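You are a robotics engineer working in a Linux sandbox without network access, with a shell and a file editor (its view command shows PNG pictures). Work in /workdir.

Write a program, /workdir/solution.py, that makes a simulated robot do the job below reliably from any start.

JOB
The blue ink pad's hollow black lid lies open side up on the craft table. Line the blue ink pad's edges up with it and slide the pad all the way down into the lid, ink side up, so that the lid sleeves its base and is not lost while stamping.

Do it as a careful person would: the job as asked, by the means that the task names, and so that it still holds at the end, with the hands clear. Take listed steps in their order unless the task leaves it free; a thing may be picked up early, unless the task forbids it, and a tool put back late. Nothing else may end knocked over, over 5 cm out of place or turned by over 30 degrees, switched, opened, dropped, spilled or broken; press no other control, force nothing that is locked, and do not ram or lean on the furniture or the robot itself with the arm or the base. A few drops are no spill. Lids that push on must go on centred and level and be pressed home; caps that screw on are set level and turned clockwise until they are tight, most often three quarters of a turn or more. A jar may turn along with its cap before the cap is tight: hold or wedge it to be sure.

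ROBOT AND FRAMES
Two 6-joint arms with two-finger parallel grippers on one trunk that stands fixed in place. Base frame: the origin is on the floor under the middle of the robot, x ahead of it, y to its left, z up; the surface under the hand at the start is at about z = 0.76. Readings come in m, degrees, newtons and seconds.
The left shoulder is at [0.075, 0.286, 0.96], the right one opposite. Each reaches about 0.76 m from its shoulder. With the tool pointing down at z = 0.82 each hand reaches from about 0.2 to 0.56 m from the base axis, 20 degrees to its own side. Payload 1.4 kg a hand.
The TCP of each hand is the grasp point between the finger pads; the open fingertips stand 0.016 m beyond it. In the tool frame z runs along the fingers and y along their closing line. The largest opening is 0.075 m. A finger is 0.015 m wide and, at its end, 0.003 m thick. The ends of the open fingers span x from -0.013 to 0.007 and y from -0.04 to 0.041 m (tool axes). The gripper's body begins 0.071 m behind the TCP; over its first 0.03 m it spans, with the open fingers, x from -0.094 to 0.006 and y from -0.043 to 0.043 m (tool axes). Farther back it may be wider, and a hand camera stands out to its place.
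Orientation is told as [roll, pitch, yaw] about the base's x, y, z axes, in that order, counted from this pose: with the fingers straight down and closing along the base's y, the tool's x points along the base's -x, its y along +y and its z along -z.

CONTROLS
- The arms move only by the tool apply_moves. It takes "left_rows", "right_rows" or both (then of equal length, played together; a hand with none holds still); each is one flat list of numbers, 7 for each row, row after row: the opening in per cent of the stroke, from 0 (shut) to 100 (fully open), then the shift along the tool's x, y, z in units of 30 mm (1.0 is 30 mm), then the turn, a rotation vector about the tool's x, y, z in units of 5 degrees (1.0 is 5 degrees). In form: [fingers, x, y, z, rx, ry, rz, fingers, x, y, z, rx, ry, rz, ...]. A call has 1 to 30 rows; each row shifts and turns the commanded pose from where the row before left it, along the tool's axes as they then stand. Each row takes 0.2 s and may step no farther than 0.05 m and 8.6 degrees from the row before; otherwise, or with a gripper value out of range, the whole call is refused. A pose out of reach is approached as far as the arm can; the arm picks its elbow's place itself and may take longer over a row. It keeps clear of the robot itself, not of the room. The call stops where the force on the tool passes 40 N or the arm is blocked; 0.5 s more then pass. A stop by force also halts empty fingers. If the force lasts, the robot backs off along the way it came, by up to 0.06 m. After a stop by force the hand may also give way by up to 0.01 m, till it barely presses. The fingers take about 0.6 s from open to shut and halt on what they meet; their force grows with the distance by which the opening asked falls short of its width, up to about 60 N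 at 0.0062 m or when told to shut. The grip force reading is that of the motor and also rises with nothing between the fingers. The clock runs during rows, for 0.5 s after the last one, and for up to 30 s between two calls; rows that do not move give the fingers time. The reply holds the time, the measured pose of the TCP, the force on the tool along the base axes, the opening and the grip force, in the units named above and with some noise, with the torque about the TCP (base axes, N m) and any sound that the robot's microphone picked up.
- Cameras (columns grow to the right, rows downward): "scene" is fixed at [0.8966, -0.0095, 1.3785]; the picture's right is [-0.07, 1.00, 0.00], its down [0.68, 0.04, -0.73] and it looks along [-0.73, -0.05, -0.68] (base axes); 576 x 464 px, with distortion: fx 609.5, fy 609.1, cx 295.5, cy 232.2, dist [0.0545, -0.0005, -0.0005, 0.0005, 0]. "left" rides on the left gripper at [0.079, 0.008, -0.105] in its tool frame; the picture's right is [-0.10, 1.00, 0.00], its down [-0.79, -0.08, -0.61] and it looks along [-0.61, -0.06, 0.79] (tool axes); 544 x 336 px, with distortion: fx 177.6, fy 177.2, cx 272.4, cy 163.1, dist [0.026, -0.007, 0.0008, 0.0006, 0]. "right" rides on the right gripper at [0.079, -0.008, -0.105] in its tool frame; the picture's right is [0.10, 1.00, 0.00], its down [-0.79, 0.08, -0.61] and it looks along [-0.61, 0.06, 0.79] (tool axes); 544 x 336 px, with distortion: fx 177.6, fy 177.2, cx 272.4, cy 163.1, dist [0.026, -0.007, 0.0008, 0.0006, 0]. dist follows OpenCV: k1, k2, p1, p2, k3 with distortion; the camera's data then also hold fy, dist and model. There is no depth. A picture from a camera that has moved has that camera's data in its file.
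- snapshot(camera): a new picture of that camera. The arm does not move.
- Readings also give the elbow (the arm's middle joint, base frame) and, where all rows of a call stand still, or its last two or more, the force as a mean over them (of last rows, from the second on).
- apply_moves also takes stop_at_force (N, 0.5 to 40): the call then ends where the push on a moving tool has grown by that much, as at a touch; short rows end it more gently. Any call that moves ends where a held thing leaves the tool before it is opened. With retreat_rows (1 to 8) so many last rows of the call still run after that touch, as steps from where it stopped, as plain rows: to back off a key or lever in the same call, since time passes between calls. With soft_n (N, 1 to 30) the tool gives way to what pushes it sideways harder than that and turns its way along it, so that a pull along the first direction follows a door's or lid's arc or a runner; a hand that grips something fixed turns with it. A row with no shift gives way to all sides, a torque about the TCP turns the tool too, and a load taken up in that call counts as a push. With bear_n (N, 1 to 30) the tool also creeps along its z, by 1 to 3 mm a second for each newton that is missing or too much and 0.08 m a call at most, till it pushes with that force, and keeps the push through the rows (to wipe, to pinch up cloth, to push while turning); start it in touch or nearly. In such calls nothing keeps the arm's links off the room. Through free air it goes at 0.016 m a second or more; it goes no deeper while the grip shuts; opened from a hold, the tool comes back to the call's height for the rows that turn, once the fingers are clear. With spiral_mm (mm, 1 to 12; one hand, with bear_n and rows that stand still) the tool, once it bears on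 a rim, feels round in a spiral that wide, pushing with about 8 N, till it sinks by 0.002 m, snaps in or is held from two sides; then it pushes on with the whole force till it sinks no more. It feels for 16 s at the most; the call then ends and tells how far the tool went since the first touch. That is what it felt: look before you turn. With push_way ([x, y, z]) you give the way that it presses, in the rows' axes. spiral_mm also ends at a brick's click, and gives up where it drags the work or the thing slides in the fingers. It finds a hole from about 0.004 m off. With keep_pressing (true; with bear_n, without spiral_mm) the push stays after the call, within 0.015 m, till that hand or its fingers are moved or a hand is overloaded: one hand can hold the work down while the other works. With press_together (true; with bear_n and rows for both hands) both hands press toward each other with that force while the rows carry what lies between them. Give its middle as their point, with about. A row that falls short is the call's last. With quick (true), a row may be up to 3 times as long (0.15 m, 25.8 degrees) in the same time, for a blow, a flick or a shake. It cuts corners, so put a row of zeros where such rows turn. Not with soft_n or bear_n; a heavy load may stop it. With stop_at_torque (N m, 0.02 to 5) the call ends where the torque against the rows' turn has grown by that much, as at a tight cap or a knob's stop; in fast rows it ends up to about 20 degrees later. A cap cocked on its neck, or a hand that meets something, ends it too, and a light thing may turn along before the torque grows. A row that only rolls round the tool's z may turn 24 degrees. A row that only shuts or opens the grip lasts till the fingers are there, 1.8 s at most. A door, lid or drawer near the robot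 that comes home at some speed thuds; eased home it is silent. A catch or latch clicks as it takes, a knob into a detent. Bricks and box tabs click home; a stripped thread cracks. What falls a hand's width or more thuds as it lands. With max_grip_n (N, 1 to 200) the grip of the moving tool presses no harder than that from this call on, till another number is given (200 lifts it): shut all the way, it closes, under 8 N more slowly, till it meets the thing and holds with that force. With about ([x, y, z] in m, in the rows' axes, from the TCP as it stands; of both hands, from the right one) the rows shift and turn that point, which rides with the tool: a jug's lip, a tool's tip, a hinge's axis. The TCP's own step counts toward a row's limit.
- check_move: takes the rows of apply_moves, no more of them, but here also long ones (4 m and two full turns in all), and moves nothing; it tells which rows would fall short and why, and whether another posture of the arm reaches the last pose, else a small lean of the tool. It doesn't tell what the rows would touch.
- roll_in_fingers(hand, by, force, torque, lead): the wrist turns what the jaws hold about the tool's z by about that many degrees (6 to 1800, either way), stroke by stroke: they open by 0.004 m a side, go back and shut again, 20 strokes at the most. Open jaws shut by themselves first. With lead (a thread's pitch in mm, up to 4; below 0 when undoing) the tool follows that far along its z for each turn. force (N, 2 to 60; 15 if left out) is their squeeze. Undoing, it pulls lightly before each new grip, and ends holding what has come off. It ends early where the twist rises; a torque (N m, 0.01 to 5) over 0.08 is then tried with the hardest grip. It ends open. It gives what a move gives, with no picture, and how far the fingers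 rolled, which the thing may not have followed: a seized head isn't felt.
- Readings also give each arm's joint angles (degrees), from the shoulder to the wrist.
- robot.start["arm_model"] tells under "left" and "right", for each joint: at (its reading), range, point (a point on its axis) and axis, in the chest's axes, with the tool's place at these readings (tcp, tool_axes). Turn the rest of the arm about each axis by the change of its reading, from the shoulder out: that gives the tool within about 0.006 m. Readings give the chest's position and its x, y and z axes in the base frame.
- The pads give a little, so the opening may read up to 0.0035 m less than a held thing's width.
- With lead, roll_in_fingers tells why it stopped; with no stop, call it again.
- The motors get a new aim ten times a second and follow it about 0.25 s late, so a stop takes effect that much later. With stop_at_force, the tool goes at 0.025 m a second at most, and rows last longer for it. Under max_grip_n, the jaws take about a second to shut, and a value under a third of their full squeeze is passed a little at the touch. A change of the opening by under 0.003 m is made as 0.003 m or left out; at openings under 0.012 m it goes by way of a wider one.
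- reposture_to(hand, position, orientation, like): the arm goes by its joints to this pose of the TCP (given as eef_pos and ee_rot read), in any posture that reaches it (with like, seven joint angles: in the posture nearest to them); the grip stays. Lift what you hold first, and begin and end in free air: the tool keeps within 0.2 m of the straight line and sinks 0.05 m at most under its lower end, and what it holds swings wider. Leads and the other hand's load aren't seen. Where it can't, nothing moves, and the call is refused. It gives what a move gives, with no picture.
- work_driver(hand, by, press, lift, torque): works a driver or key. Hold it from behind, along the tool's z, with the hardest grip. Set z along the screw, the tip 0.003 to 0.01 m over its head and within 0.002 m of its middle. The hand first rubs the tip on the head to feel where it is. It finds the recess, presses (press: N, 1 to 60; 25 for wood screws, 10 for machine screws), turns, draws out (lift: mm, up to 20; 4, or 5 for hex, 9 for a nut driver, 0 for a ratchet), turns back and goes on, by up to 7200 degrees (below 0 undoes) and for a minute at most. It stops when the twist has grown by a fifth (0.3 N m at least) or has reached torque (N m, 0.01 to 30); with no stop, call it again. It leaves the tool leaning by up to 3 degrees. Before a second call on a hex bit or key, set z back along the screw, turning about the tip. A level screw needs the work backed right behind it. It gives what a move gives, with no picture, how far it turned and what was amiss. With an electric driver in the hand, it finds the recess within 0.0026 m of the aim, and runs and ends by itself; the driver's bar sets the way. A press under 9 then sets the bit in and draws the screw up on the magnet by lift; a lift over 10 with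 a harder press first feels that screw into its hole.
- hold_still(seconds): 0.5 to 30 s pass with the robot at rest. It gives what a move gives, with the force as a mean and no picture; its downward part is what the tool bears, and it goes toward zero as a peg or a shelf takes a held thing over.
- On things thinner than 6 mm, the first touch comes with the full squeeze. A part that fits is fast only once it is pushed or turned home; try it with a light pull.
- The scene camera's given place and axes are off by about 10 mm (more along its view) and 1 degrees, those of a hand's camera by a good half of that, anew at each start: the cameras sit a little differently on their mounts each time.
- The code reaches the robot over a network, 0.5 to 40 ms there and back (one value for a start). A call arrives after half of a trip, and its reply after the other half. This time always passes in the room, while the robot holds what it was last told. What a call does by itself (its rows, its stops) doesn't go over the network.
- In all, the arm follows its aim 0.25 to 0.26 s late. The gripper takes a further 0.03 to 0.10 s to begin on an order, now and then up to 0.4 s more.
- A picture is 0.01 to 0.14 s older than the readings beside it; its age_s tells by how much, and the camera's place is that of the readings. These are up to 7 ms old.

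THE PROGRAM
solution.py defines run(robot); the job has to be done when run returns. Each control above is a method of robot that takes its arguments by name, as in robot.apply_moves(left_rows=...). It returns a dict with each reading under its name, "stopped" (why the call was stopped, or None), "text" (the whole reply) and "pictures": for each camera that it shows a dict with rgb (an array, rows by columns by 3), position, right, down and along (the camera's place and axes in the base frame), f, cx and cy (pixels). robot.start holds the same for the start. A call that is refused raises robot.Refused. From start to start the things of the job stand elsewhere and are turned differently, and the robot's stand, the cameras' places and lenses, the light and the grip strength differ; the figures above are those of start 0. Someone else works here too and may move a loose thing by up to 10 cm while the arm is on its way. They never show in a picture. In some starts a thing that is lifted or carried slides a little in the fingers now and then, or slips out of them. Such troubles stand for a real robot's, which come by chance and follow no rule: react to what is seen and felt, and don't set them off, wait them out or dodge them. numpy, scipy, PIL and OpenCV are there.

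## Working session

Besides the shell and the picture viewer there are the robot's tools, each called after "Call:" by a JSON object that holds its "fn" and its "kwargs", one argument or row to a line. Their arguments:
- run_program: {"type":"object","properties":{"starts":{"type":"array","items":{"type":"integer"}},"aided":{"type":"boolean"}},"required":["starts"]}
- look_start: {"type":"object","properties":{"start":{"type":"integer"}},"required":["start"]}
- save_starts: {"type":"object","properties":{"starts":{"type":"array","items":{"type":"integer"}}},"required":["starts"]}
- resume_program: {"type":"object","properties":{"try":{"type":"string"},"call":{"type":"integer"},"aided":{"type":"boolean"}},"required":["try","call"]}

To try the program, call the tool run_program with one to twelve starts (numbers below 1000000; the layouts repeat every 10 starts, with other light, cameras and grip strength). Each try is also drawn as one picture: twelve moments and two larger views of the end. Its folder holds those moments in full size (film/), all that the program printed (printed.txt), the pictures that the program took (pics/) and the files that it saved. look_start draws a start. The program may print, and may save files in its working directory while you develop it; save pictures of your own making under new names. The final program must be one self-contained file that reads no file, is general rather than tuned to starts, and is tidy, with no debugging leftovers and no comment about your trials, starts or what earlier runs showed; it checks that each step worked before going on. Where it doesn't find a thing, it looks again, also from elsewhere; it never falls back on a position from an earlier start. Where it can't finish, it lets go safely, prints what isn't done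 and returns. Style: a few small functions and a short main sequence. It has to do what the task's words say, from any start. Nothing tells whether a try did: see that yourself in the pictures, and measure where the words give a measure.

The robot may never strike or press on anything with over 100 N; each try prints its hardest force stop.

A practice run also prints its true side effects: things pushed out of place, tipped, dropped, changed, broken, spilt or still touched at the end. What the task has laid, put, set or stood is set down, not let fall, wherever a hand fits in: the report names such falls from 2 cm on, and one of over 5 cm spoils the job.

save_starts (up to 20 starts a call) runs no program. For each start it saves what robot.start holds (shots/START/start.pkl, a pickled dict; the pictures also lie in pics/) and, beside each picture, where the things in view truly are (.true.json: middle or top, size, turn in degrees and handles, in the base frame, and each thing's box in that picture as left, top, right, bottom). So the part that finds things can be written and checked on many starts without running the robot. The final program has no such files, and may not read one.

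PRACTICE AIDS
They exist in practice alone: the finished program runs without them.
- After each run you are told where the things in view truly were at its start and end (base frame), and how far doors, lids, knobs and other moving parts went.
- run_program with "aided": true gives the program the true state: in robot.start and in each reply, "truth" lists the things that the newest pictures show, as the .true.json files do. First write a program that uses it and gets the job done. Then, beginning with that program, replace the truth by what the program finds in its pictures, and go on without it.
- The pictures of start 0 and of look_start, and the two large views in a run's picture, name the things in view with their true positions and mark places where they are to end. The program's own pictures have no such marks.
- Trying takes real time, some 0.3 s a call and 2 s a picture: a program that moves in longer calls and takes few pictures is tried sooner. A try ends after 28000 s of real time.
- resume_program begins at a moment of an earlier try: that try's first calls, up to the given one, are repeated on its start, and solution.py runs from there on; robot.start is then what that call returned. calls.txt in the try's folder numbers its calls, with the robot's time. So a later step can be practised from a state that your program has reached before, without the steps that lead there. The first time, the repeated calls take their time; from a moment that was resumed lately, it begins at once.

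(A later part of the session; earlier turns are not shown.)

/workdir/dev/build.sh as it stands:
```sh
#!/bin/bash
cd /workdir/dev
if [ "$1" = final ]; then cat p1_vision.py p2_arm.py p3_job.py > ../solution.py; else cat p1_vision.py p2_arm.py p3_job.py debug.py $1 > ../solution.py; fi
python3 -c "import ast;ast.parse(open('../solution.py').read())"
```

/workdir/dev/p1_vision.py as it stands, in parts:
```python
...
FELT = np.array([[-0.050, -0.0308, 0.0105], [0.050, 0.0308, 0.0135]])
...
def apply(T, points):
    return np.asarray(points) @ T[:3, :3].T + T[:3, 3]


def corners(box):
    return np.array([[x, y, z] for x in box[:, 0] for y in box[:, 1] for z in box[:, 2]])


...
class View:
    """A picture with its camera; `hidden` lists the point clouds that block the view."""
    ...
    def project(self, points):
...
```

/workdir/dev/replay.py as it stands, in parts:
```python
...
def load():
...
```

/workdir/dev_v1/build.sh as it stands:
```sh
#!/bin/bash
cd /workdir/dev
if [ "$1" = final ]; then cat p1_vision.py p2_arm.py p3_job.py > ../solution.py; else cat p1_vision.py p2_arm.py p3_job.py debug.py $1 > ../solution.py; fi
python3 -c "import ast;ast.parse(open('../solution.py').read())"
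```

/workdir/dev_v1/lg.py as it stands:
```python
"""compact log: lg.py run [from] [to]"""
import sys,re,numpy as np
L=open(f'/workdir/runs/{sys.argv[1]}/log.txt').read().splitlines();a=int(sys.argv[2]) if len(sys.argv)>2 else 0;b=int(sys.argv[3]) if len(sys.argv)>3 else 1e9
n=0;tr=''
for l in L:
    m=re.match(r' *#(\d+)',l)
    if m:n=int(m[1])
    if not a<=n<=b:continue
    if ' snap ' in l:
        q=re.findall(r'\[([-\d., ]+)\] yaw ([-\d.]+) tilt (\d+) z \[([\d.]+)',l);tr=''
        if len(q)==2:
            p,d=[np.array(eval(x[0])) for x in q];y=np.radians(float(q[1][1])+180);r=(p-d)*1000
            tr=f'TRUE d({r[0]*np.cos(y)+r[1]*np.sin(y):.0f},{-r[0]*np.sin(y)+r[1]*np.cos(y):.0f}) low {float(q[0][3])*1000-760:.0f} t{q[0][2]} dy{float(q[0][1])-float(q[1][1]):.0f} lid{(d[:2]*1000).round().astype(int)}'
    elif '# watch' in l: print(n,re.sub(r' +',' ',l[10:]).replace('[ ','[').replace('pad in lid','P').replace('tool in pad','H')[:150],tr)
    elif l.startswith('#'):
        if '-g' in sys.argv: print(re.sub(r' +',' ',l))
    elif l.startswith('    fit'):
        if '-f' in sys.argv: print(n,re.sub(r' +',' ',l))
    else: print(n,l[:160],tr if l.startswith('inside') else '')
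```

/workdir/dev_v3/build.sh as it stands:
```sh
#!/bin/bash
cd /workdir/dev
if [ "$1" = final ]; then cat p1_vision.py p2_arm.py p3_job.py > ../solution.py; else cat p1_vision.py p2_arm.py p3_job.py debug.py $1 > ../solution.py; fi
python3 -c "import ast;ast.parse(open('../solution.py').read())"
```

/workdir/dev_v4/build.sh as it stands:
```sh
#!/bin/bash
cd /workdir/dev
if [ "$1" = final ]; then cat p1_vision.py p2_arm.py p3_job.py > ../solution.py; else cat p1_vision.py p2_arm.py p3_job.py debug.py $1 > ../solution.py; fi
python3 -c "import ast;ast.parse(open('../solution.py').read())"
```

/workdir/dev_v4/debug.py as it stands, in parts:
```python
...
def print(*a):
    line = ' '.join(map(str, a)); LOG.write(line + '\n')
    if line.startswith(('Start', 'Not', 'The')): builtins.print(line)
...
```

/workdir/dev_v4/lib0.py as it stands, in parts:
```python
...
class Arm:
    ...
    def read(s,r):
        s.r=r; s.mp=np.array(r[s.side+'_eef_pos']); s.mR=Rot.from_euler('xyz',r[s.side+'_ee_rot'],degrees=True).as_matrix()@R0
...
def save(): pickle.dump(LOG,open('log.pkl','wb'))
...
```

```bash
cd /workdir; python3 dev/lg.py 021_start54 0 12 -f | cut -c1-170; grep "snap" runs/021_start54/log.txt | head -4 | cut -c1-170; python3 dev/ov.py 021_start54 3,6 1 full; cp v.png m0.png;  python3 dev/ov.py 016_start1 59,84 1 full; python3 -c "
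from PIL import Image
a=Image.open('/workdir/m0.png');b=Image.open('/workdir/v.png');c=Image.new('RGB',(max(a.width,b.width),a.height+b.height));c.paste(a,(0,0));c.paste(b,(0,a.height));c.save('/workdir/v.png')"
```

```text
3  fit pad_edges r14 n 86 share 0.40 moved [ 4.7 2.5 -5.5] [-1.2 0.1 -1.5]
3  fit pad_edges r14 n 52 share 0.24 moved [0. 1.9 2. ] [-2. 1.1 5.7]
3  fit lid_edges r14 n 256 share 1.00 moved [ 1. -1.5 1.5] [-0. 1.3 -0.1]
6  fit pad_edges r14 n 214 share 1.00 moved [ 0.8 -2.2 -2. ] [-0.7 -0.2 -3.1]
6 choose True left [401.1 -47.9 758. ] [-0.5 -0.5 41.9] [520.7  37.6 761.5] [-0.9  1.1 74.9] [  0.   0. -21.] [0. 0. 0.] 
8  fit finger_edges r20 n 164 share 0.95 moved [3.7 4.1 1.6] [-0.2 0.6 0.2]
8  fit finger_edges r14 n 164 share 0.95 moved [3.7 4.1 1.6] [-0.2 0.6 0.2]
8  fit finger_edges r7 n 164 share 0.95 moved [3.7 4.1 1.6] [-0.2 0.6 0.2]
10  fit pad_edges r4 n 69 share 0.32 moved [ 1.3 -0. 3.4] [-2.2 -0.5 0.6]
10  fit pad_edges r10 n 211 share 0.99 moved [ 0.7 -9. 5.4] [-2.5 0.6 0.4]
10  fit pad_edges r20 n 211 share 0.99 moved [ 0.7 -9. 5.4] [-2.5 0.6 0.4]
10 choose True left [407.6 -54.2 763.5] [-3.1 -0.8 42.2] [526.6  32.2 763.4] [-3.4  0.1 75.3] [  0.   0. -21.] [0. 0. 0.] 
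  #3 snap scene ink pad: [0.41, -0.042, 0.767] yaw -135.0 tilt 0 z [0.76, 0.774] ink pad lid: [0.53, 0.049, 0.765] yaw -105.0 tilt 0 z [0.76, 0.77]
  #5 snap left ink pad: [0.41, -0.042, 0.767] yaw -135.0 tilt 0 z [0.76, 0.774] ink pad lid: [0.53, 0.049, 0.765] yaw -105.0 tilt 0 z [0.76, 0.77]
  #8 snap left ink pad: [0.41, -0.042, 0.767] yaw -135.0 tilt 0 z [0.76, 0.774] ink pad lid: [0.53, 0.049, 0.765] yaw -105.0 tilt 0 z [0.76, 0.77]
  #10 snap left ink pad: [0.41, -0.042, 0.767] yaw -135.0 tilt 0 z [0.76, 0.774] ink pad lid: [0.53, 0.049, 0.765] yaw -105.0 tilt 0 z [0.76, 0.77]Traceback (most recent call last):
  File "/workdir/dev/ov.py", line 26, in <module>
    cv2.imwrite('/workdir/v.png',np.vstack([np.hstack(ims[k:k+cols]) for k in range(0,len(ims),cols)]))
                                            ~~~~~~~~~^^^^^^^^^^^^^^^
    return _nx.concatenate(arrs, 1, dtype=dtype, casting=casting)
           ~~~~~~~~~~~~~~~^^^^^^^^^^^^^^^^^^^^^^^^^^^^^^^^^^^^^^^
ValueError: all the input array dimensions except for the concatenation axis must match exactly, but along dimension 0, the array at index 0 has size 464 and the array at index 1 has size 336
```

View /workdir/v.png

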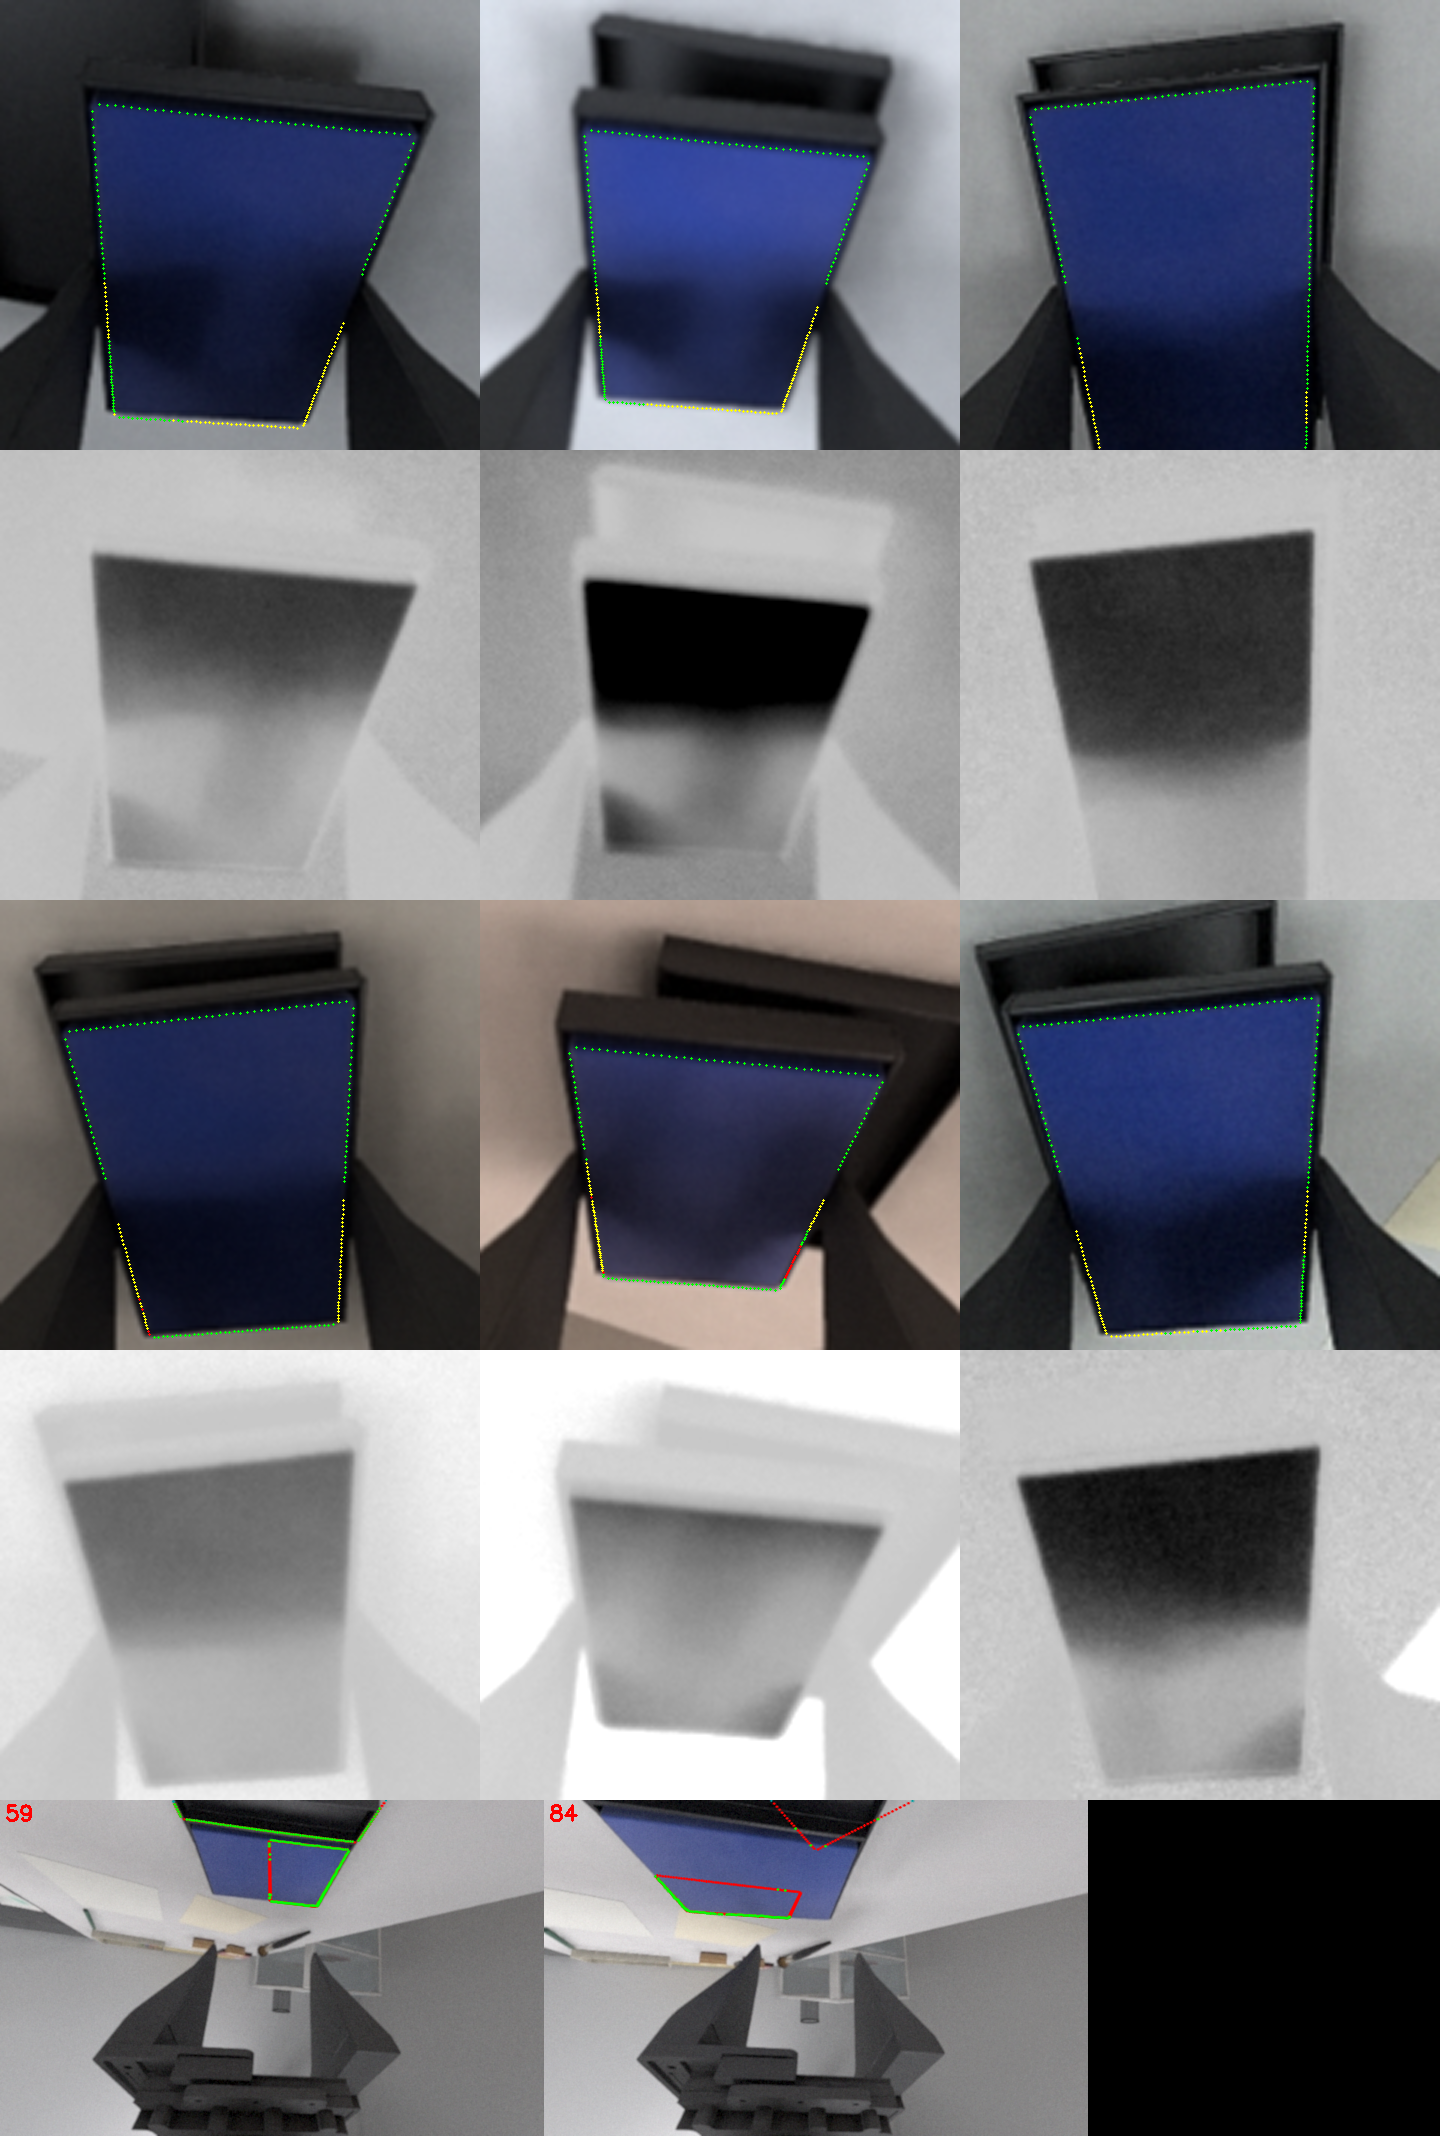

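```bash
cd /workdir; python3 dev/ov.py 021_start54 3 1.5 full; python3 -c "
from PIL import Image
a=Image.open('/workdir/v.png');print(a.size);a.crop((0,0,min(a.width,870),a.height)).save('/workdir/v.png')"
```

```text
(1440, 2136)Traceback (most recent call last):
  File "/workdir/dev/ov.py", line 22, in <module>
    F=pickle.load(open(f'/workdir/runs/{sys.argv[1]}/fits.pkl','rb'));S=int(sys.argv[3]) if len(sys.argv)>3 else 3
                                                                        ~~~^^^^^^^^^^^^^
ValueError: invalid literal for int() with base 10: '1.5'
```

View /workdir/v.png

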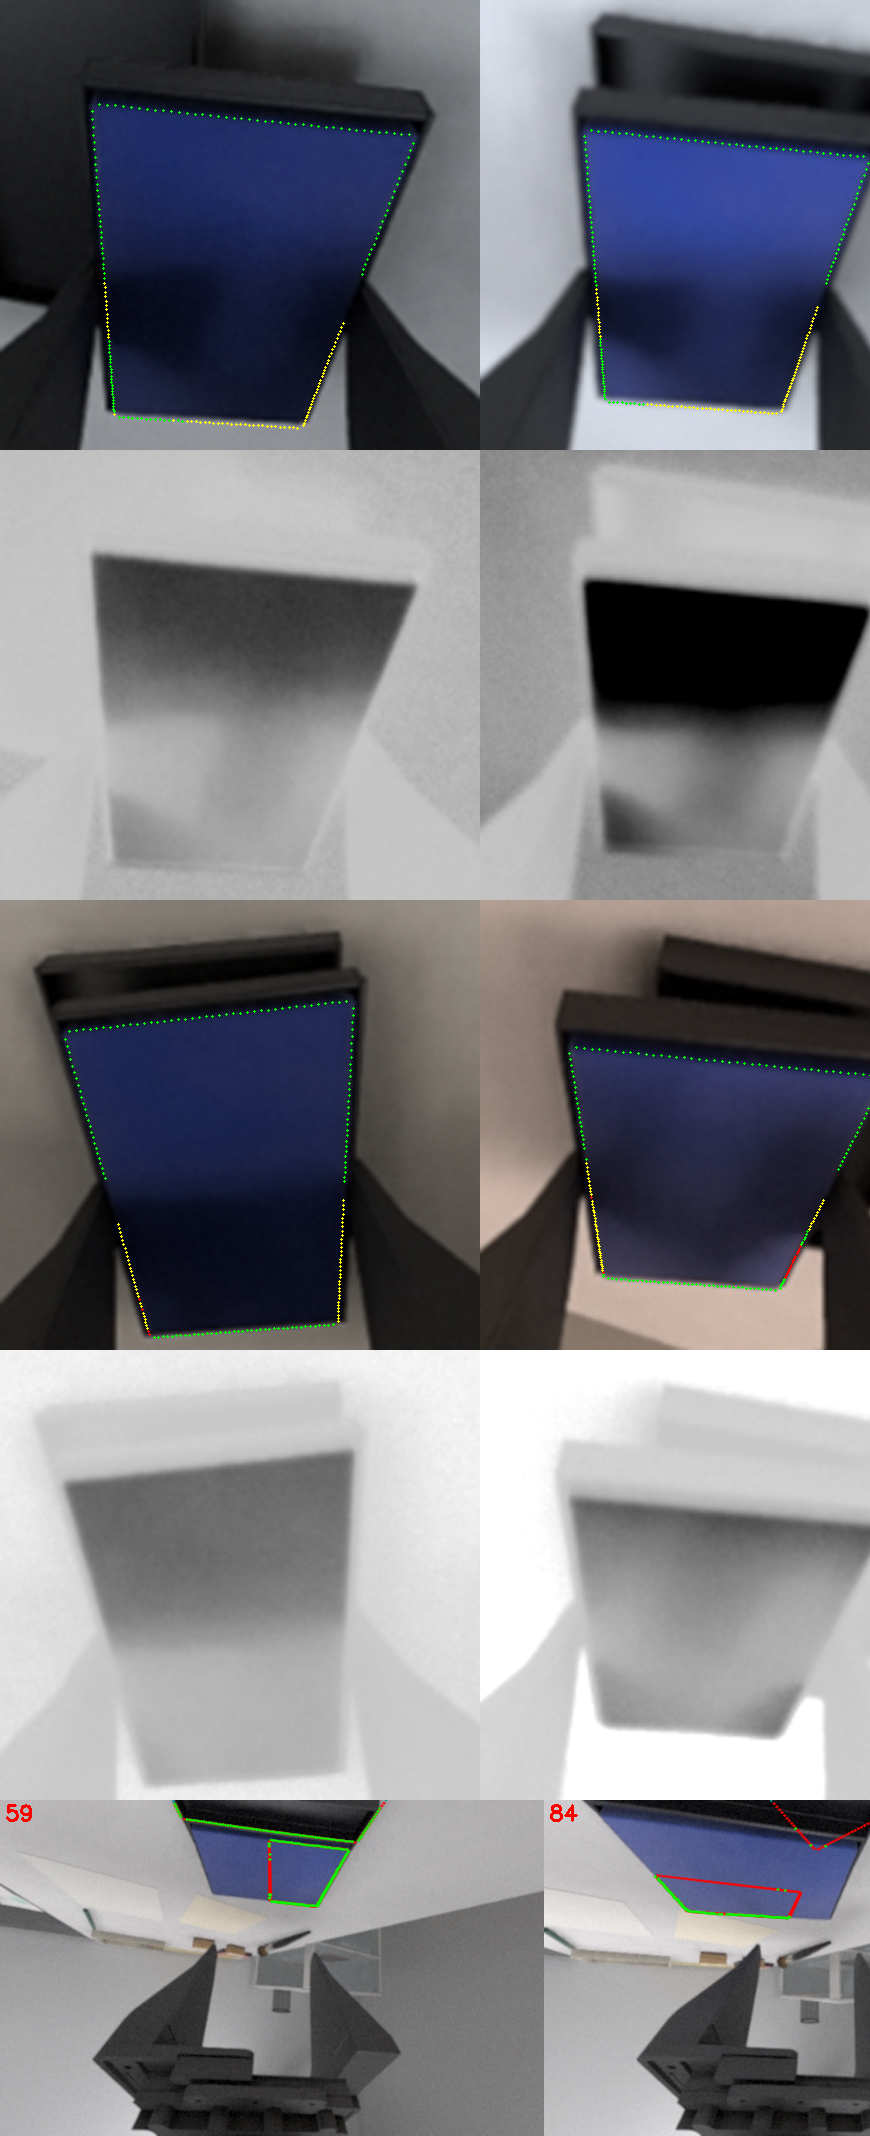

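```bash
cd /workdir; python3 - <<'E'
import pickle
exec(open('dev/p1_vision.py').read())
F=[f for f in pickle.load(open('runs/021_start54/fits.pkl','rb')) if f['n']==3]
v=View(F[0]['picture']);im=v.picture['rgb'].copy()
for f in F:
    for p in v.project(apply(f['T'],corners(FELT))): cv2.circle(im,tuple(p.astype(int).tolist()),2,(255,0,0),-1)
cv2.imwrite('z.png',im[...,::-1])
u=v.project(np.array([.41,-.042,.773])).astype(int);print(u,v.picture['rgb'][u[1],u[0]])
E
```

```text
[331 221] [202 207 216]
```

View /workdir/z.png

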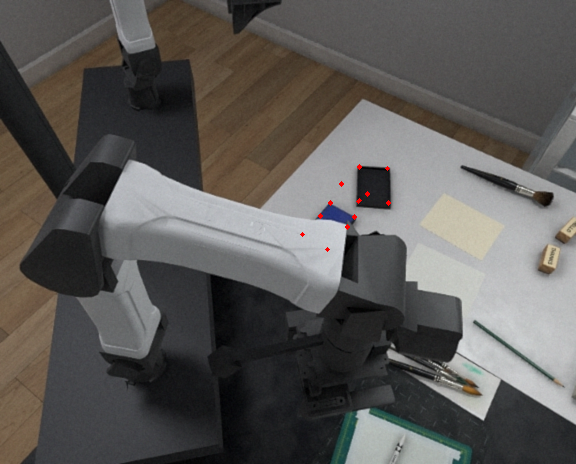

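```bash
cd /workdir; dev/build.sh
```

```text
(no output)
```

Call:
{"fn": "run_program", "kwargs": {
  "starts": [50,40,58,61,119,57],
  "aided": true
}}

```text
start 50: the program ran to its end; ended at 97 s after 99 calls; force stops 0; side effects: none; picture: runs/022_start50/film.png
truly, at the start (base frame, m): ink pad middle [0.41, -0.113, 0.767], turned -135.0 degrees; ink pad lid middle [0.53, -0.021, 0.765], turned -105.0 degrees; fine paint brush middle [0.492, -0.388, 0.763], turned -41.0 degrees; thin paint brush middle [0.5, -0.408, 0.764], turned -38.0 degrees; practice card middle [0.601, -0.262, 0.76], turned -131.0 degrees; medium paint brush middle [0.52, -0.401, 0.765], turned -45.0 degrees; thick paint brush middle [0.494, -0.427, 0.766], turned -30.0 degrees; narrow brush towel middle [0.523, -0.412, 0.76], its own corners [[0.468, -0.304, 0.76], [0.413, -0.362, 0.76], [0.578, -0.52, 0.762], [0.633, -0.463, 0.761]], 100% lying open; bottom-edge tape strip middle [0.36, -0.53, 0.764], turned -121.0 degrees
truly, at the end (base frame, m): ink pad middle [0.523, -0.022, 0.768], turned -106.0 degrees; ink pad lid middle [0.524, -0.023, 0.765], turned -106.0 degrees; bottom-edge tape strip middle [0.36, -0.53, 0.764], turned -121.0 degrees; white wax crayon middle [0.418, -0.552, 0.768], turned 48.0 degrees; left-edge tape strip middle [0.449, -0.521, 0.764], turned 149.0 degrees; fine paint brush middle [0.492, -0.388, 0.763], turned -41.0 degrees; large craft mat middle [0.41, -0.57, 0.761], turned -133.0 degrees; watercolour card middle [0.42, -0.566, 0.764], turned -121.0 degrees; small craft mat middle [0.421, -0.568, 0.762], turned -121.0 degrees; thick paint brush middle [0.494, -0.427, 0.766], turned -30.0 degrees; thin paint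 brush middle [0.5, -0.408, 0.764], turned -38.0 degrees; crimson paint pan middle [0.24, -0.641, 0.766], turned -146.0 degrees; right-edge tape strip middle [0.392, -0.614, 0.764], turned 149.0 degrees; mixing flap middle [0.175, -0.629, 0.771], turned to 180.0 degrees (shut 0.0, open 180.0); medium paint brush middle [0.52, -0.401, 0.765], turned -45.0 degrees; narrow brush towel middle [0.523, -0.412, 0.76], its own corners [[0.468, -0.304, 0.76], [0.413, -0.362, 0.76], [0.578, -0.52, 0.762], [0.633, -0.463, 0.761]], 100% lying open
truly, parts that move: mixing flap turns from 0 (shut) to 180 (open) degrees: 180 at the start, 180 to 180 on the way, 180 at the end
Starting over: the right arm was stopped: stopped in row 15 (right hand): the held thing left the tool; the commanded pose is now the measured one.
The pad is seated in its lid.

start 40: the program ran to its end; ended at 61 s after 58 calls; force stops 0; side effects: none; picture: runs/022_start40/film.png
truly, at the start (base frame, m): ink pad middle [0.41, -0.113, 0.767], turned -135.0 degrees; ink pad lid middle [0.53, -0.021, 0.765], turned -105.0 degrees; fine paint brush middle [0.492, -0.388, 0.763], turned -41.0 degrees; thin paint brush middle [0.5, -0.408, 0.764], turned -38.0 degrees; practice card middle [0.601, -0.262, 0.76], turned -131.0 degrees; medium paint brush middle [0.52, -0.401, 0.765], turned -45.0 degrees; thick paint brush middle [0.494, -0.427, 0.766], turned -30.0 degrees; narrow brush towel middle [0.523, -0.412, 0.76], its own corners [[0.468, -0.304, 0.76], [0.413, -0.362, 0.76], [0.578, -0.52, 0.762], [0.633, -0.463, 0.761]], 100% lying open; bottom-edge tape strip middle [0.36, -0.53, 0.764], turned -121.0 degrees; left-edge tape strip middle [0.449, -0.521, 0.764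], turned 149.0 degrees; flat greeting card middle [0.686, -0.148, 0.76], turned -138.0 degrees; white wax crayon middle [0.418, -0.552, 0.768], turned 48.0 degrees; watercolour card middle [0.419, -0.566, 0.764], turned -121.0 degrees; small craft mat middle [0.421, -0.568, 0.762], turned -121.0 degrees; large craft mat middle [0.41, -0.57, 0.761], turned -133.0 degrees; sketching pencil middle [0.679, -0.424, 0.763], turned -53.0 degrees
truly, at the end (base frame, m): ink pad middle [0.533, -0.02, 0.768], turned -107.0 degrees; ink pad lid middle [0.532, -0.021, 0.765], turned -107.0 degrees; bottom-edge tape strip middle [0.36, -0.53, 0.764], turned -121.0 degrees; white wax crayon middle [0.418, -0.552, 0.768], turned 48.0 degrees; left-edge tape strip middle [0.449, -0.521, 0.764], turned 149.0 degrees; fine paint brush middle [0.492, -0.388, 0.763], turned -41.0 degrees; large craft mat middle [0.41, -0.57, 0.761], turned -133.0 degrees; watercolour card middle [0.419, -0.566, 0.764], turned -121.0 degrees; small craft mat middle [0.421, -0.568, 0.762], turned -121.0 degrees; thick paint brush middle [0.494, -0.427, 0.766], turned -30.0 degrees; thin paint brush middle [0.5, -0.408, 0.764], turned -38.0 degrees; medium paint brush middle [0.52, -0.401, 0.765], turned -45.0 degrees; right-edge tape strip middle [0.392, -0.614, 0.764], turned 149.0 degrees; crimson paint pan middle [0.24, -0.641, 0.766], turned -146.0 degrees; mixing flap middle [0.174, -0.629, 0.771], turned to 180.0 degrees (shut 0.0, open 180.0); narrow brush towel middle [0.523, -0.412, 0.76], its own corners [[0.468, -0.304, 0.76], [0.413, -0.362, 0.76], [0.578, -0.52, 0.762], [0.633, -0.463, 0.761]], 100% lying open
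truly, parts that move: mixing flap turns from 0 (shut) to 180 (open) degrees: 180 at the start, 180 to 180 on the way, 180 at the end
The pad is seated in its lid.

start 58: the program ran to its end; ended at 53 s after 54 calls; force stops 0; side effects: none; picture: runs/022_start58/film.png
truly, at the start (base frame, m): ink pad middle [0.445, -0.148, 0.767], turned -135.0 degrees; ink pad lid middle [0.566, -0.057, 0.765], turned -105.0 degrees; fine paint brush middle [0.527, -0.423, 0.763], turned -41.0 degrees; thin paint brush middle [0.535, -0.443, 0.764], turned -38.0 degrees; practice card middle [0.636, -0.297, 0.76], turned -131.0 degrees; medium paint brush middle [0.555, -0.436, 0.765], turned -45.0 degrees; thick paint brush middle [0.529, -0.463, 0.766], turned -30.0 degrees
truly, at the end (base frame, m): ink pad middle [0.565, -0.057, 0.768], turned -105.0 degrees; ink pad lid middle [0.566, -0.057, 0.765], turned -105.0 degrees; bottom-edge tape strip middle [0.396, -0.565, 0.764], turned -121.0 degrees; fine paint brush middle [0.527, -0.423, 0.763], turned -41.0 degrees; white wax crayon middle [0.453, -0.588, 0.768], turned 48.0 degrees; left-edge tape strip middle [0.484, -0.556, 0.764], turned 149.0 degrees; thin paint brush middle [0.535, -0.443, 0.764], turned -38.0 degrees; thick paint brush middle [0.529, -0.463, 0.766], turned -30.0 degrees; large craft mat middle [0.446, -0.605, 0.761], turned -133.0 degrees; watercolour card middle [0.455, -0.602, 0.764], turned -121.0 degrees; small craft mat middle [0.456, -0.603, 0.762], turned -121.0 degrees; mixing flap middle [0.21, -0.664, 0.771], turned to 180.0 degrees (shut 0.0, open 180.0); medium paint brush middle [0.555, -0.436, 0.765], turned -45.0 degrees; crimson paint pan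 middle [0.276, -0.676, 0.766], turned -146.0 degrees; narrow brush towel middle [0.558, -0.448, 0.76], its own corners [[0.503, -0.34, 0.76], [0.448, -0.397, 0.76], [0.613, -0.556, 0.762], [0.668, -0.498, 0.761]], 100% lying open; dark violet paint pan middle [0.258, -0.688, 0.766], turned -146.0 degrees
truly, parts that move: mixing flap turns from 0 (shut) to 180 (open) degrees: 180 at the start, 180 to 180 on the way, 180 at the end
The pad is seated in its lid.

start 61: the program ran to its end; ended at 69 s after 62 calls; force stops 0; side effects: none; picture: runs/022_start61/film.png
truly, at the start (base frame, m): ink pad middle [0.445, -0.148, 0.767], turned -135.0 degrees; ink pad lid middle [0.566, -0.057, 0.765], turned -105.0 degrees; fine paint brush middle [0.527, -0.423, 0.763], turned -41.0 degrees; thin paint brush middle [0.535, -0.443, 0.764], turned -38.0 degrees; medium paint brush middle [0.555, -0.436, 0.765], turned -45.0 degrees; thick paint brush middle [0.529, -0.463, 0.766], turned -30.0 degrees; practice card middle [0.636, -0.297, 0.76], turned -131.0 degrees; narrow brush towel middle [0.558, -0.448, 0.76], its own corners [[0.503, -0.34, 0.76], [0.448, -0.397, 0.76], [0.613, -0.556, 0.762], [0.668, -0.498, 0.761]], 100% lying open; bottom-edge tape strip middle [0.396, -0.565, 0.764], turned -121.0 degrees; left-edge tape strip middle [0.484, -0.556, 0.764], turned 149.0 degrees; white wax crayon middle [0.453, -0.588, 0.768], turned 48.0 degrees; watercolour card middle [0.455, -0.602, 0.764], turned -121.0 degrees; large craft mat middle [0.446, -0.605, 0.761], turned -133.0 degrees; small craft mat middle [0.456, -0.603, 0.762], turned -121.0 degrees; flat greeting card middle [0.721, -0.184, 0.76], turned -138.0 degrees
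truly, at the end (base frame, m): ink pad middle [0.564, -0.057, 0.768], turned -105.0 degrees; ink pad lid middle [0.565, -0.057, 0.765], turned -105.0 degrees; bottom-edge tape strip middle [0.396, -0.565, 0.764], turned -121.0 degrees; fine paint brush middle [0.527, -0.423, 0.763], turned -41.0 degrees; white wax crayon middle [0.453, -0.588, 0.768], turned 48.0 degrees; left-edge tape strip middle [0.484, -0.556, 0.764], turned 149.0 degrees; thin paint brush middle [0.535, -0.443, 0.764], turned -38.0 degrees; thick paint brush middle [0.529, -0.463, 0.766], turned -30.0 degrees; large craft mat middle [0.446, -0.605, 0.761], turned -133.0 degrees; watercolour card middle [0.455, -0.602, 0.764], turned -121.0 degrees; mixing flap middle [0.21, -0.664, 0.771], turned to 180.0 degrees (shut 0.0, open 180.0); small craft mat middle [0.456, -0.603, 0.762], turned -121.0 degrees; crimson paint pan middle [0.276, -0.676, 0.766], turned -146.0 degrees; medium paint brush middle [0.555, -0.436, 0.765], turned -45.0 degrees; narrow brush towel middle [0.558, -0.448, 0.76], its own corners [[0.503, -0.34, 0.76], [0.448, -0.397, 0.76], [0.613, -0.556, 0.762], [0.668, -0.498, 0.761]], 100% lying open; dark violet paint pan middle [0.258, -0.688, 0.766], turned -146.0 degrees
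truly, parts that move: mixing flap turns from 0 (shut) to 180 (open) degrees: 180 at the start, 180 to 180 on the way, 180 at the end
Starting over: the pad is not where it was.
The pad is seated in its lid.

start 119: the program ran to its end; ended at 77 s after 65 calls; force stops 0; side effects: none; picture: runs/022_start119/film.png
truly, at the start (base frame, m): ink pad middle [0.516, 0.064, 0.767], turned -135.0 degrees; ink pad lid middle [0.636, 0.156, 0.765], turned -105.0 degrees; bottom-edge tape strip middle [0.466, -0.353, 0.764], turned -121.0 degrees; fine paint brush middle [0.598, -0.211, 0.763], turned -41.0 degrees; thin paint brush middle [0.606, -0.231, 0.764], turned -38.0 degrees; thick paint brush middle [0.6, -0.251, 0.766], turned -30.0 degrees; medium paint brush middle [0.626, -0.224, 0.765], turned -45.0 degrees; left-edge tape strip middle [0.555, -0.344, 0.764], turned 149.0 degrees; white wax crayon middle [0.524, -0.375, 0.768], turned 48.0 degrees; narrow brush towel middle [0.629, -0.235, 0.76], its own corners [[0.574, -0.127, 0.76], [0.519, -0.185, 0.76], [0.684, -0.343, 0.762], [0.739, -0.286, 0.761]], 100% lying open; mixing flap middle [0.281, -0.452, 0.771], turned to 180.0 degrees (shut 0.0, open 180.0); large craft mat middle [0.516, -0.393, 0.761], turned -133.0 degrees; watercolour card middle [0.526, -0.389, 0.764], turned -121.0 degrees; small craft mat middle [0.527, -0.391, 0.762], turned -121.0 degrees; crimson paint pan middle [0.346, -0.464, 0.766], turned -146.0 degrees; dark violet paint pan middle [0.329, -0.476, 0.766], turned -146.0 degrees
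truly, at the end (base frame, m): ink pad middle [0.637, 0.157, 0.768], turned -105.0 degrees; ink pad lid middle [0.636, 0.157, 0.765], turned -105.0 degrees; mixing flap middle [0.281, -0.452, 0.771], turned to 180.0 degrees (shut 0.0, open 180.0); dark violet paint pan middle [0.329, -0.476, 0.766], turned -146.0 degrees; crimson paint pan middle [0.346, -0.464, 0.766], turned -146.0 degrees; orange pan of yellow paint middle [0.313, -0.486, 0.766], turned -146.0 degrees; pink paint pan middle [0.295, -0.499, 0.766], turned -146.0 degrees; dark indigo paint pan middle [0.281, -0.508, 0.766], turned -146.0 degrees; watercolour tin middle [0.317, -0.505, 0.766], turned -146.0 degrees; brown paint pan middle [0.268, -0.517, 0.766], turned -146.0 degrees; ochre paint pan middle [0.349, -0.505, 0.766], turned -146.0 degrees; teal paint pan middle [0.365, -0.494, 0.766], turned -146.0 degrees; blue paint pan middle [0.334, -0.515, 0.766], turned -146.0 degrees; olive pan of lemon paint middle [0.319, -0.525, 0.766], turned -146.0 degrees; red paint pan middle [0.305, -0.534, 0.766], turned -146.0 degrees; dark green paint pan middle [0.289, -0.545, 0.766], turned -146.0 degrees
truly, parts that move: mixing flap turns from 0 (shut) to 180 (open) degrees: 180 at the start, 180 to 180 on the way, 180 at the end; watercolour tin lid turns from 0 (shut) to 180 (open) degrees: 180 at the start, 180 to 180 on the way, 180 at the end
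The pad is seated in its lid.

start 57: the program ran to its end; ended at 94 s after 96 calls; force stops 0; side effects: none; picture: runs/022_start57/film.png
truly, at the start (base frame, m): ink pad middle [0.41, -0.042, 0.767], turned -135.0 degrees; ink pad lid middle [0.53, 0.049, 0.765], turned -105.0 degrees; fine paint brush middle [0.492, -0.317, 0.763], turned -41.0 degrees; thin paint brush middle [0.5, -0.337, 0.764], turned -38.0 degrees; medium paint brush middle [0.52, -0.33, 0.765], turned -45.0 degrees; thick paint brush middle [0.494, -0.357, 0.766], turned -30.0 degrees; practice card middle [0.601, -0.191, 0.76], turned -131.0 degrees; narrow brush towel middle [0.523, -0.342, 0.76], its own corners [[0.468, -0.234, 0.76], [0.413, -0.291, 0.76], [0.578, -0.45, 0.762], [0.633, -0.392, 0.761]], 100% lying open; bottom-edge tape strip middle [0.36, -0.459, 0.764], turned -121.0 degrees
truly, at the end (base frame, m): ink pad middle [0.505, 0.051, 0.768], turned -102.0 degrees; ink pad lid middle [0.505, 0.051, 0.765], turned -102.0 degrees; bottom-edge tape strip middle [0.36, -0.459, 0.764], turned -121.0 degrees; white wax crayon middle [0.418, -0.482, 0.768], turned 48.0 degrees; large craft mat middle [0.41, -0.499, 0.761], turned -133.0 degrees; watercolour card middle [0.419, -0.496, 0.764], turned -121.0 degrees; crimson paint pan middle [0.24, -0.57, 0.766], turned -146.0 degrees; small craft mat middle [0.421, -0.497, 0.762], turned -121.0 degrees; left-edge tape strip middle [0.449, -0.45, 0.764], turned 149.0 degrees; mixing flap middle [0.174, -0.558, 0.771], turned to 180.0 degrees (shut 0.0, open 180.0); right-edge tape strip middle [0.392, -0.543, 0.764], turned 149.0 degrees; dark violet paint pan middle [0.223, -0.582, 0.766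], turned -146.0 degrees; teal paint pan middle [0.259, -0.6, 0.766], turned -146.0 degrees; orange pan of yellow paint middle [0.207, -0.592, 0.766], turned -146.0 degrees; ochre paint pan middle [0.242, -0.611, 0.766], turned -146.0 degrees; pink paint pan middle [0.189, -0.605, 0.766], turned -146.0 degrees
truly, parts that move: mixing flap turns from 0 (shut) to 180 (open) degrees: 180 at the start, 180 to 180 on the way, 180 at the end
The pad is seated in its lid.
```

```bash
cd /workdir; for s in 57 50; do echo == $s; python3 dev/lg.py 022_start$s -d 2>&1 | grep -v "grip 100" | cut -c1-190 | awk '!/choose/ || !(c++%2)' | head -50; done; python3 dev/lg.py 022_start57 15 34 -g -f | grep -v "lid_edges" | cut -c1-150
```

```text
== 57
3 choose True left [414.9 -53.2 758.9] [-1.  -0.1 45.7] [534.9  40.6 759.1] [-1.1 -0.4 75.6] [  0.   0. -21.] [0. 0. 0.] 
31 grip 0 0.0672 35.7 
38 True gaps [-1.2 -91.6] depth -16.4 lean 0 P [-3.1 92.1 32.8] [-6.1 -2.6 -1. ] H [-0.6 -0.2 -18.5] [-1. -0.1 0.1] TRUE d(-3,91) low 25 t7 dy-1 lid[530  49]
41 True gaps [7.2 -40.4] depth -13.6 lean 0 P [5.9 42.1 31.3] [-7. -3.4 0.1] H [-0.5 -0. -18.3] [-0.9 0. 0. ] TRUE d(6,43) low 23 t8 dy0 lid[530  49]
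43 True gaps [5.6 -13.2] depth -9.6 lean 0 P [4.5 14.9 27.2] [-6.8 -3.4 0.2] H [-0.6 -0.2 -18.5] [-1. -0.1 0. ] TRUE d(4,16) low 19 t8 dy1 lid[530  49]
45 True gaps [4.5 4.4] depth -7.9 lean 0 P [3.1 -3. 25.4] [-6.9 -3.3 -0.1] H [-0.4 -0.4 -18.8] [-1.1 -0. 0.1] TRUE d(3,-2) low 18 t8 dy0 lid[530  49]
47 True gaps [5.2 3.1] depth -5.1 lean 0 P [3.9 -1.6 22.4] [-6.2 -3.6 -0. ] H [-0.4 -0.2 -18.5] [-1.1 -0. 0.1] TRUE d(3,-1) low 15 t7 dy0 lid[530  49]
47 room 5.9 
49 True gaps [4.9 4.6] depth 1.4 lean 0 P [3.6 -3.2 16.1] [-6.2 -3.7 -0. ] H [-0.4 -0.3 -18.3] [-1.1 0. 0.1] TRUE d(4,-2) low 8 t7 dy0 lid[530  49]
#49 draw [4. 3.1] 8.9 dq [ 0.1 0.8 0. -0.1 -0.8 0.1 0. ] elbow 51.2 F [-4.3, 1.3, -0.2]
51 True gaps [4.7 3.6] depth 4.7 lean 0 P [3.7 -2.7 12.8] [-6.2 -3.7 -0. ] H [-0.3 -0.6 -18.6] [-1.1 -0. 0. ] TRUE d(4,-2) low 5 t7 dy0 lid[530  49]
#51 draw [4. 3.5] 2.5 dq [ 0.2 0. 0. 0.7 -0.7 0. 0. ] elbow 51.9 F [1.5, -1.0, 0.4]
53 True gaps [2.8 2.5] depth 5.8 lean 0 P [1.6 -2. 11.7] [-5.9 -3.9 -0.4] H [-0.1 -0.1 -18.6] [-1. 0. 0.] TRUE d(1,-1) low 4 t7 dy0 lid[529  49]
#53 draw [-0.5 -0.5] 0.0 dq [0.4 0.1 0. 0. 0.1 0. 0.1] elbow 51.9 F [6.7, -2.0, 0.1]
55 True gaps [2.2 2.1] depth 5.6 lean 0 P [0.7 -2.1 11.7] [-5.6 -3.8 -1. ] H [-0.3 -0.4 -18.5] [-1. -0. 0.] TRUE d(0,-1) low 4 t7 dy-1 lid[527  48]
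#55 draw [-0.5 -0.5] 0.0 dq [0.3 0. 0. 0. 0.4 0. 0.4] elbow 51.9 F [6.8, -1.8, -0.6]
57 True gaps [1.1 2. ] depth 5.6 lean 0 P [-0.4 -2. 11.6] [-5.3 -3.9 -1. ] H [-0.8 -0.2 -18.9] [-1. 0. 0.] TRUE d(-1,-1) low 4 t6 dy-1 lid[526  46]
#57 draw [-0.5 -0.5] 0.0 dq [0.4 0. 0. 0. 0.3 0. 1.4] elbow 51.9 F [2.8, -0.1, 0.9]
61 choose False left [527.5  42.  769. ] [-6.6 -7.  77.1] [527.7  40.4 761.2] [-1.1 -2.2 78.6] [ -0.1   1.6 -22.1] [ 6.7 -6.3 89.8] 
63 inside False [-0.3 -5.7  6. ] [-8.4 -0.7 -0.9] t 63.2 TRUE d(-0,-4) low 1 t8 dy-1 lid[518  47]
65 inside False [-0.3 -5.8  6.1] [-8.9 -0.7 -0.8] t 64.3 TRUE d(-0,-4) low 1 t8 dy-1 lid[518  47]
65 push [-0.98  0.21 -0.03] 10 
65 grip 0 0.0 29.8 
90 pushed 
92 choose False left [508.1  45.2 764.8] [-2.1 -2.  80.7] [520.2  41.8 763.2] [-1.9 -0.9 78.4] [ -0.3   3.9 -21.8] [ 11.7 -10.7  89.4] 
94 inside True [-0.7 -0.6  1.6] [-1.  -0.6  0.2] t 90.0 TRUE d(0,0) low 1 t0 dy0 lid[505  51]
96 The pad is seated in its lid. 
== 50
3 choose True right [ 409.6 -121.5  740.1] [ 0.2 -0.  46.1] [529.9 -28.  741.5] [-1.1 -0.2 76.2] [  2.8   0.  -21.6] [  0. -10.   0.] 
23 grip 0 0.0671 36.2 
27 Starting over: the right arm was stopped: stopped in row 15 (right hand): the held thing left the tool; the commanded pose is now the measured one. 
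31 choose True right [446.  -32.3 759.1] [-0.1 -0.3 68.6] [528.9 -16.7 758.2] [ 0.2  0.2 77.7] [ 14.8   0.  -21.6] [  0. -10.   0.] 
34 inside False [-34.2  81.4   0.9] [-0.4 -0.4 -9.3] t 39.5 TRUE d(-34,81) low 0 t0 dy-9 lid[530 -21]
36 inside False [-34.4  81.    0.5] [-0.4 -0.5 -9.2] t 41.1 TRUE d(-34,81) low 0 t0 dy-9 lid[530 -21]
61 grip 0 0.0671 35.4 
68 True gaps [2.6 -84.1] depth -15.8 lean 0 P [1.1 85.2 32.8] [-6.1 -3.2 -0.4] H [5.5 0.2 -22.5] [-0.2 -19.6 0.2] TRUE d(1,85) low 26 t6 dy0 lid[530 -21]
71 True gaps [10. -42.6] depth -14.0 lean 0 P [8.8 44.5 32.7] [-7.3 -4.3 0.3] H [5.4 -0.2 -23. ] [-0.1 -19.7 0.1] TRUE d(8,45) low 23 t8 dy1 lid[530 -21]
73 True gaps [5.5 -15.8] depth -7.2 lean 0 P [4.1 17.1 24.1] [-6. -3.3 -0.1] H [5.9 0.5 -22.7] [-0.1 -19.7 0.1] TRUE d(4,18) low 17 t7 dy0 lid[530 -21]
75 True gaps [4.6 4.2] depth -8.7 lean 0 P [3.3 -2.6 26.3] [-6.5 -3.7 0.1] H [5.4 0.6 -22.8] [-0.2 -19.6 0.1] TRUE d(3,-2) low 19 t7 dy0 lid[530 -21]
81 True gaps [3.9 4.2] depth -5.0 lean 0 P [2.6 -2.6 22.3] [-6.4 -3.4 0.1] H [5.4 0.4 -22.6] [-0.2 -19.7 0.1] TRUE d(1,-2) low 15 t7 dy0 lid[530 -21]
81 room 7.9 
83 True gaps [3.8 3.9] depth -1.1 lean 0 P [2.5 -2.5 18.1] [-6.2 -3.2 -0.1] H [5.7 0.1 -22.6] [-0.1 -19.7 0.2] TRUE d(1,-2) low 11 t7 dy0 lid[530 -21]
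#83 draw [3.9 3.5] 10.0 dq [ 0. 0.5 0. 0.1 -0.3 0. 0.1] elbow 58.6 F [-3.2, -2.1, 0.6]
85 True gaps [5.7 5.7] depth 2.0 lean 0 P [4.5 -4.5 15.4] [-6.5 -3.5 -0. ] H [5.5 0. -22.8] [-0.1 -19.7 0.1] TRUE d(4,-4) low 8 t7 dy0 lid[530 -21]
#85 draw [3.8 3.5] 6.1 dq [ 0.1 0.3 0. 0. -1. 0.1 0.1] elbow 58.6 F [-1.7, -0.4, 1.2]
87 True gaps [3.4 2.2] depth 5.5 lean 0 P [2.2 -1.7 11.5] [-5.9 -3.4 -0.4] H [6. 0.1 -22.7] [-0.1 -19.7 0.2] TRUE d(1,-1) low 5 t7 dy0 lid[530 -21]
#87 draw [-0.5 -0.5] 0.0 dq [-0.1 -0.1 0. 1. -0.3 -0.3 0.4] elbow 59.6 F [4.5, 2.0, 1.2]
89 True gaps [0.3 0.3] depth 6.0 lean 0 P [-0.7 0.5 9. ] [-4.5 -2.1 0. ] H [5.5 0.4 -22.8] [-0.1 -19.7 0.1] TRUE d(-1,2) low 4 t5 dy0 lid[526 -23]
#89 draw [-0.5 -0.5] 0.0 dq [0. 0.1 0. 0. 1.8 0.1 0. ] elbow 59.6 F [-2.9, -1.4, 0.4]
93 choose False right [526.4 -22.1 762. ] [ 0.4 -0.6 77. ] [528.6 -23.1 758.9] [ 0.1 -0.2 77.3] [ -0.2   6.8 -21.6] [ 20.  -19.2  88.3] 
96 inside True [-0.1  0.3  1.3] [-0.8 -0.   0.1] t 91.6 TRUE d(1,1) low 1 t0 dy0 lid[524 -23]
99 The pad is seated in its lid. 
#15 t 21.9 go left [ 0.4112 -0.0478 0.8035] x2 err [1.3 0.4 1.2] [0.1 0. 0.1] F [6.1, -5.3, 0.9] w 0.075 elbow 60.1
16  fit pad_edges r4 n 214 share 1.00 moved [-1.2 0.1 -0.2] [ 0.1 -0. -0.1]
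16  fit pad_edges r10 n 214 share 1.00 moved [-1.2 0.1 -0.2] [ 0.1 -0. -0.1]
16  fit pad_edges r20 n 214 share 1.00 moved [-1.2 0.1 -0.2] [ 0.1 -0. -0.1]
#20 t 25.1 go left [ 0.4107 -0.0486 0.7942] x4 err [-0.2 0.2 0.1] [ 0.2 -0.1 0.1] F [-6.5, 4.4, 0.8] w 0.075 elbow 60.8
21  fit pad_edges r4 n 214 share 1.00 moved [-0.3 0.4 0.2] [ 0.1 -0. -0. ]
21  fit pad_edges r10 n 214 share 1.00 moved [-0.3 0.4 0.2] [ 0.1 -0. -0. ]
21  fit pad_edges r20 n 214 share 1.00 moved [-0.3 0.4 0.2] [ 0.1 -0. -0. ]
#22 t 26.1 go left [ 0.4105 -0.0485 0.7874] x1 err [-0.7 0.9 -0.5] [-0.2 0.1 0.1] F [-4.5, 3.0, 0.9] w 0.075 elbow 60.6
23  fit pad_edges r4 n 210 share 0.98 moved [ 0.3 -0.4 -0.2] [-0.1 0.1 0.1]
23  fit pad_edges r10 n 210 share 0.98 moved [ 0.3 -0.4 -0.2] [-0.1 0.1 0.1]
23  fit pad_edges r20 n 210 share 0.98 moved [ 0.3 -0.4 -0.2] [-0.1 0.1 0.1]
#30 t 31.4 go left [ 0.4112 -0.0485 0.7832] x7 err [0.3 1. 1.8] [-0.8 0. 0.1] F [2.8, -2.2, 0.9] w 0.075 elbow 59.7
31  fit pad_edges r4 n 210 share 0.98 moved [-0.8 0.2 0.3] [-0.1 -0. -0.1]
31  fit pad_edges r10 n 210 share 0.98 moved [-0.8 0.2 0.3] [-0.1 -0. -0.1]
31  fit pad_edges r20 n 210 share 0.98 moved [-0.8 0.2 0.3] [-0.1 -0. -0.1]
31 grip 0 0.0672 35.7 
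```

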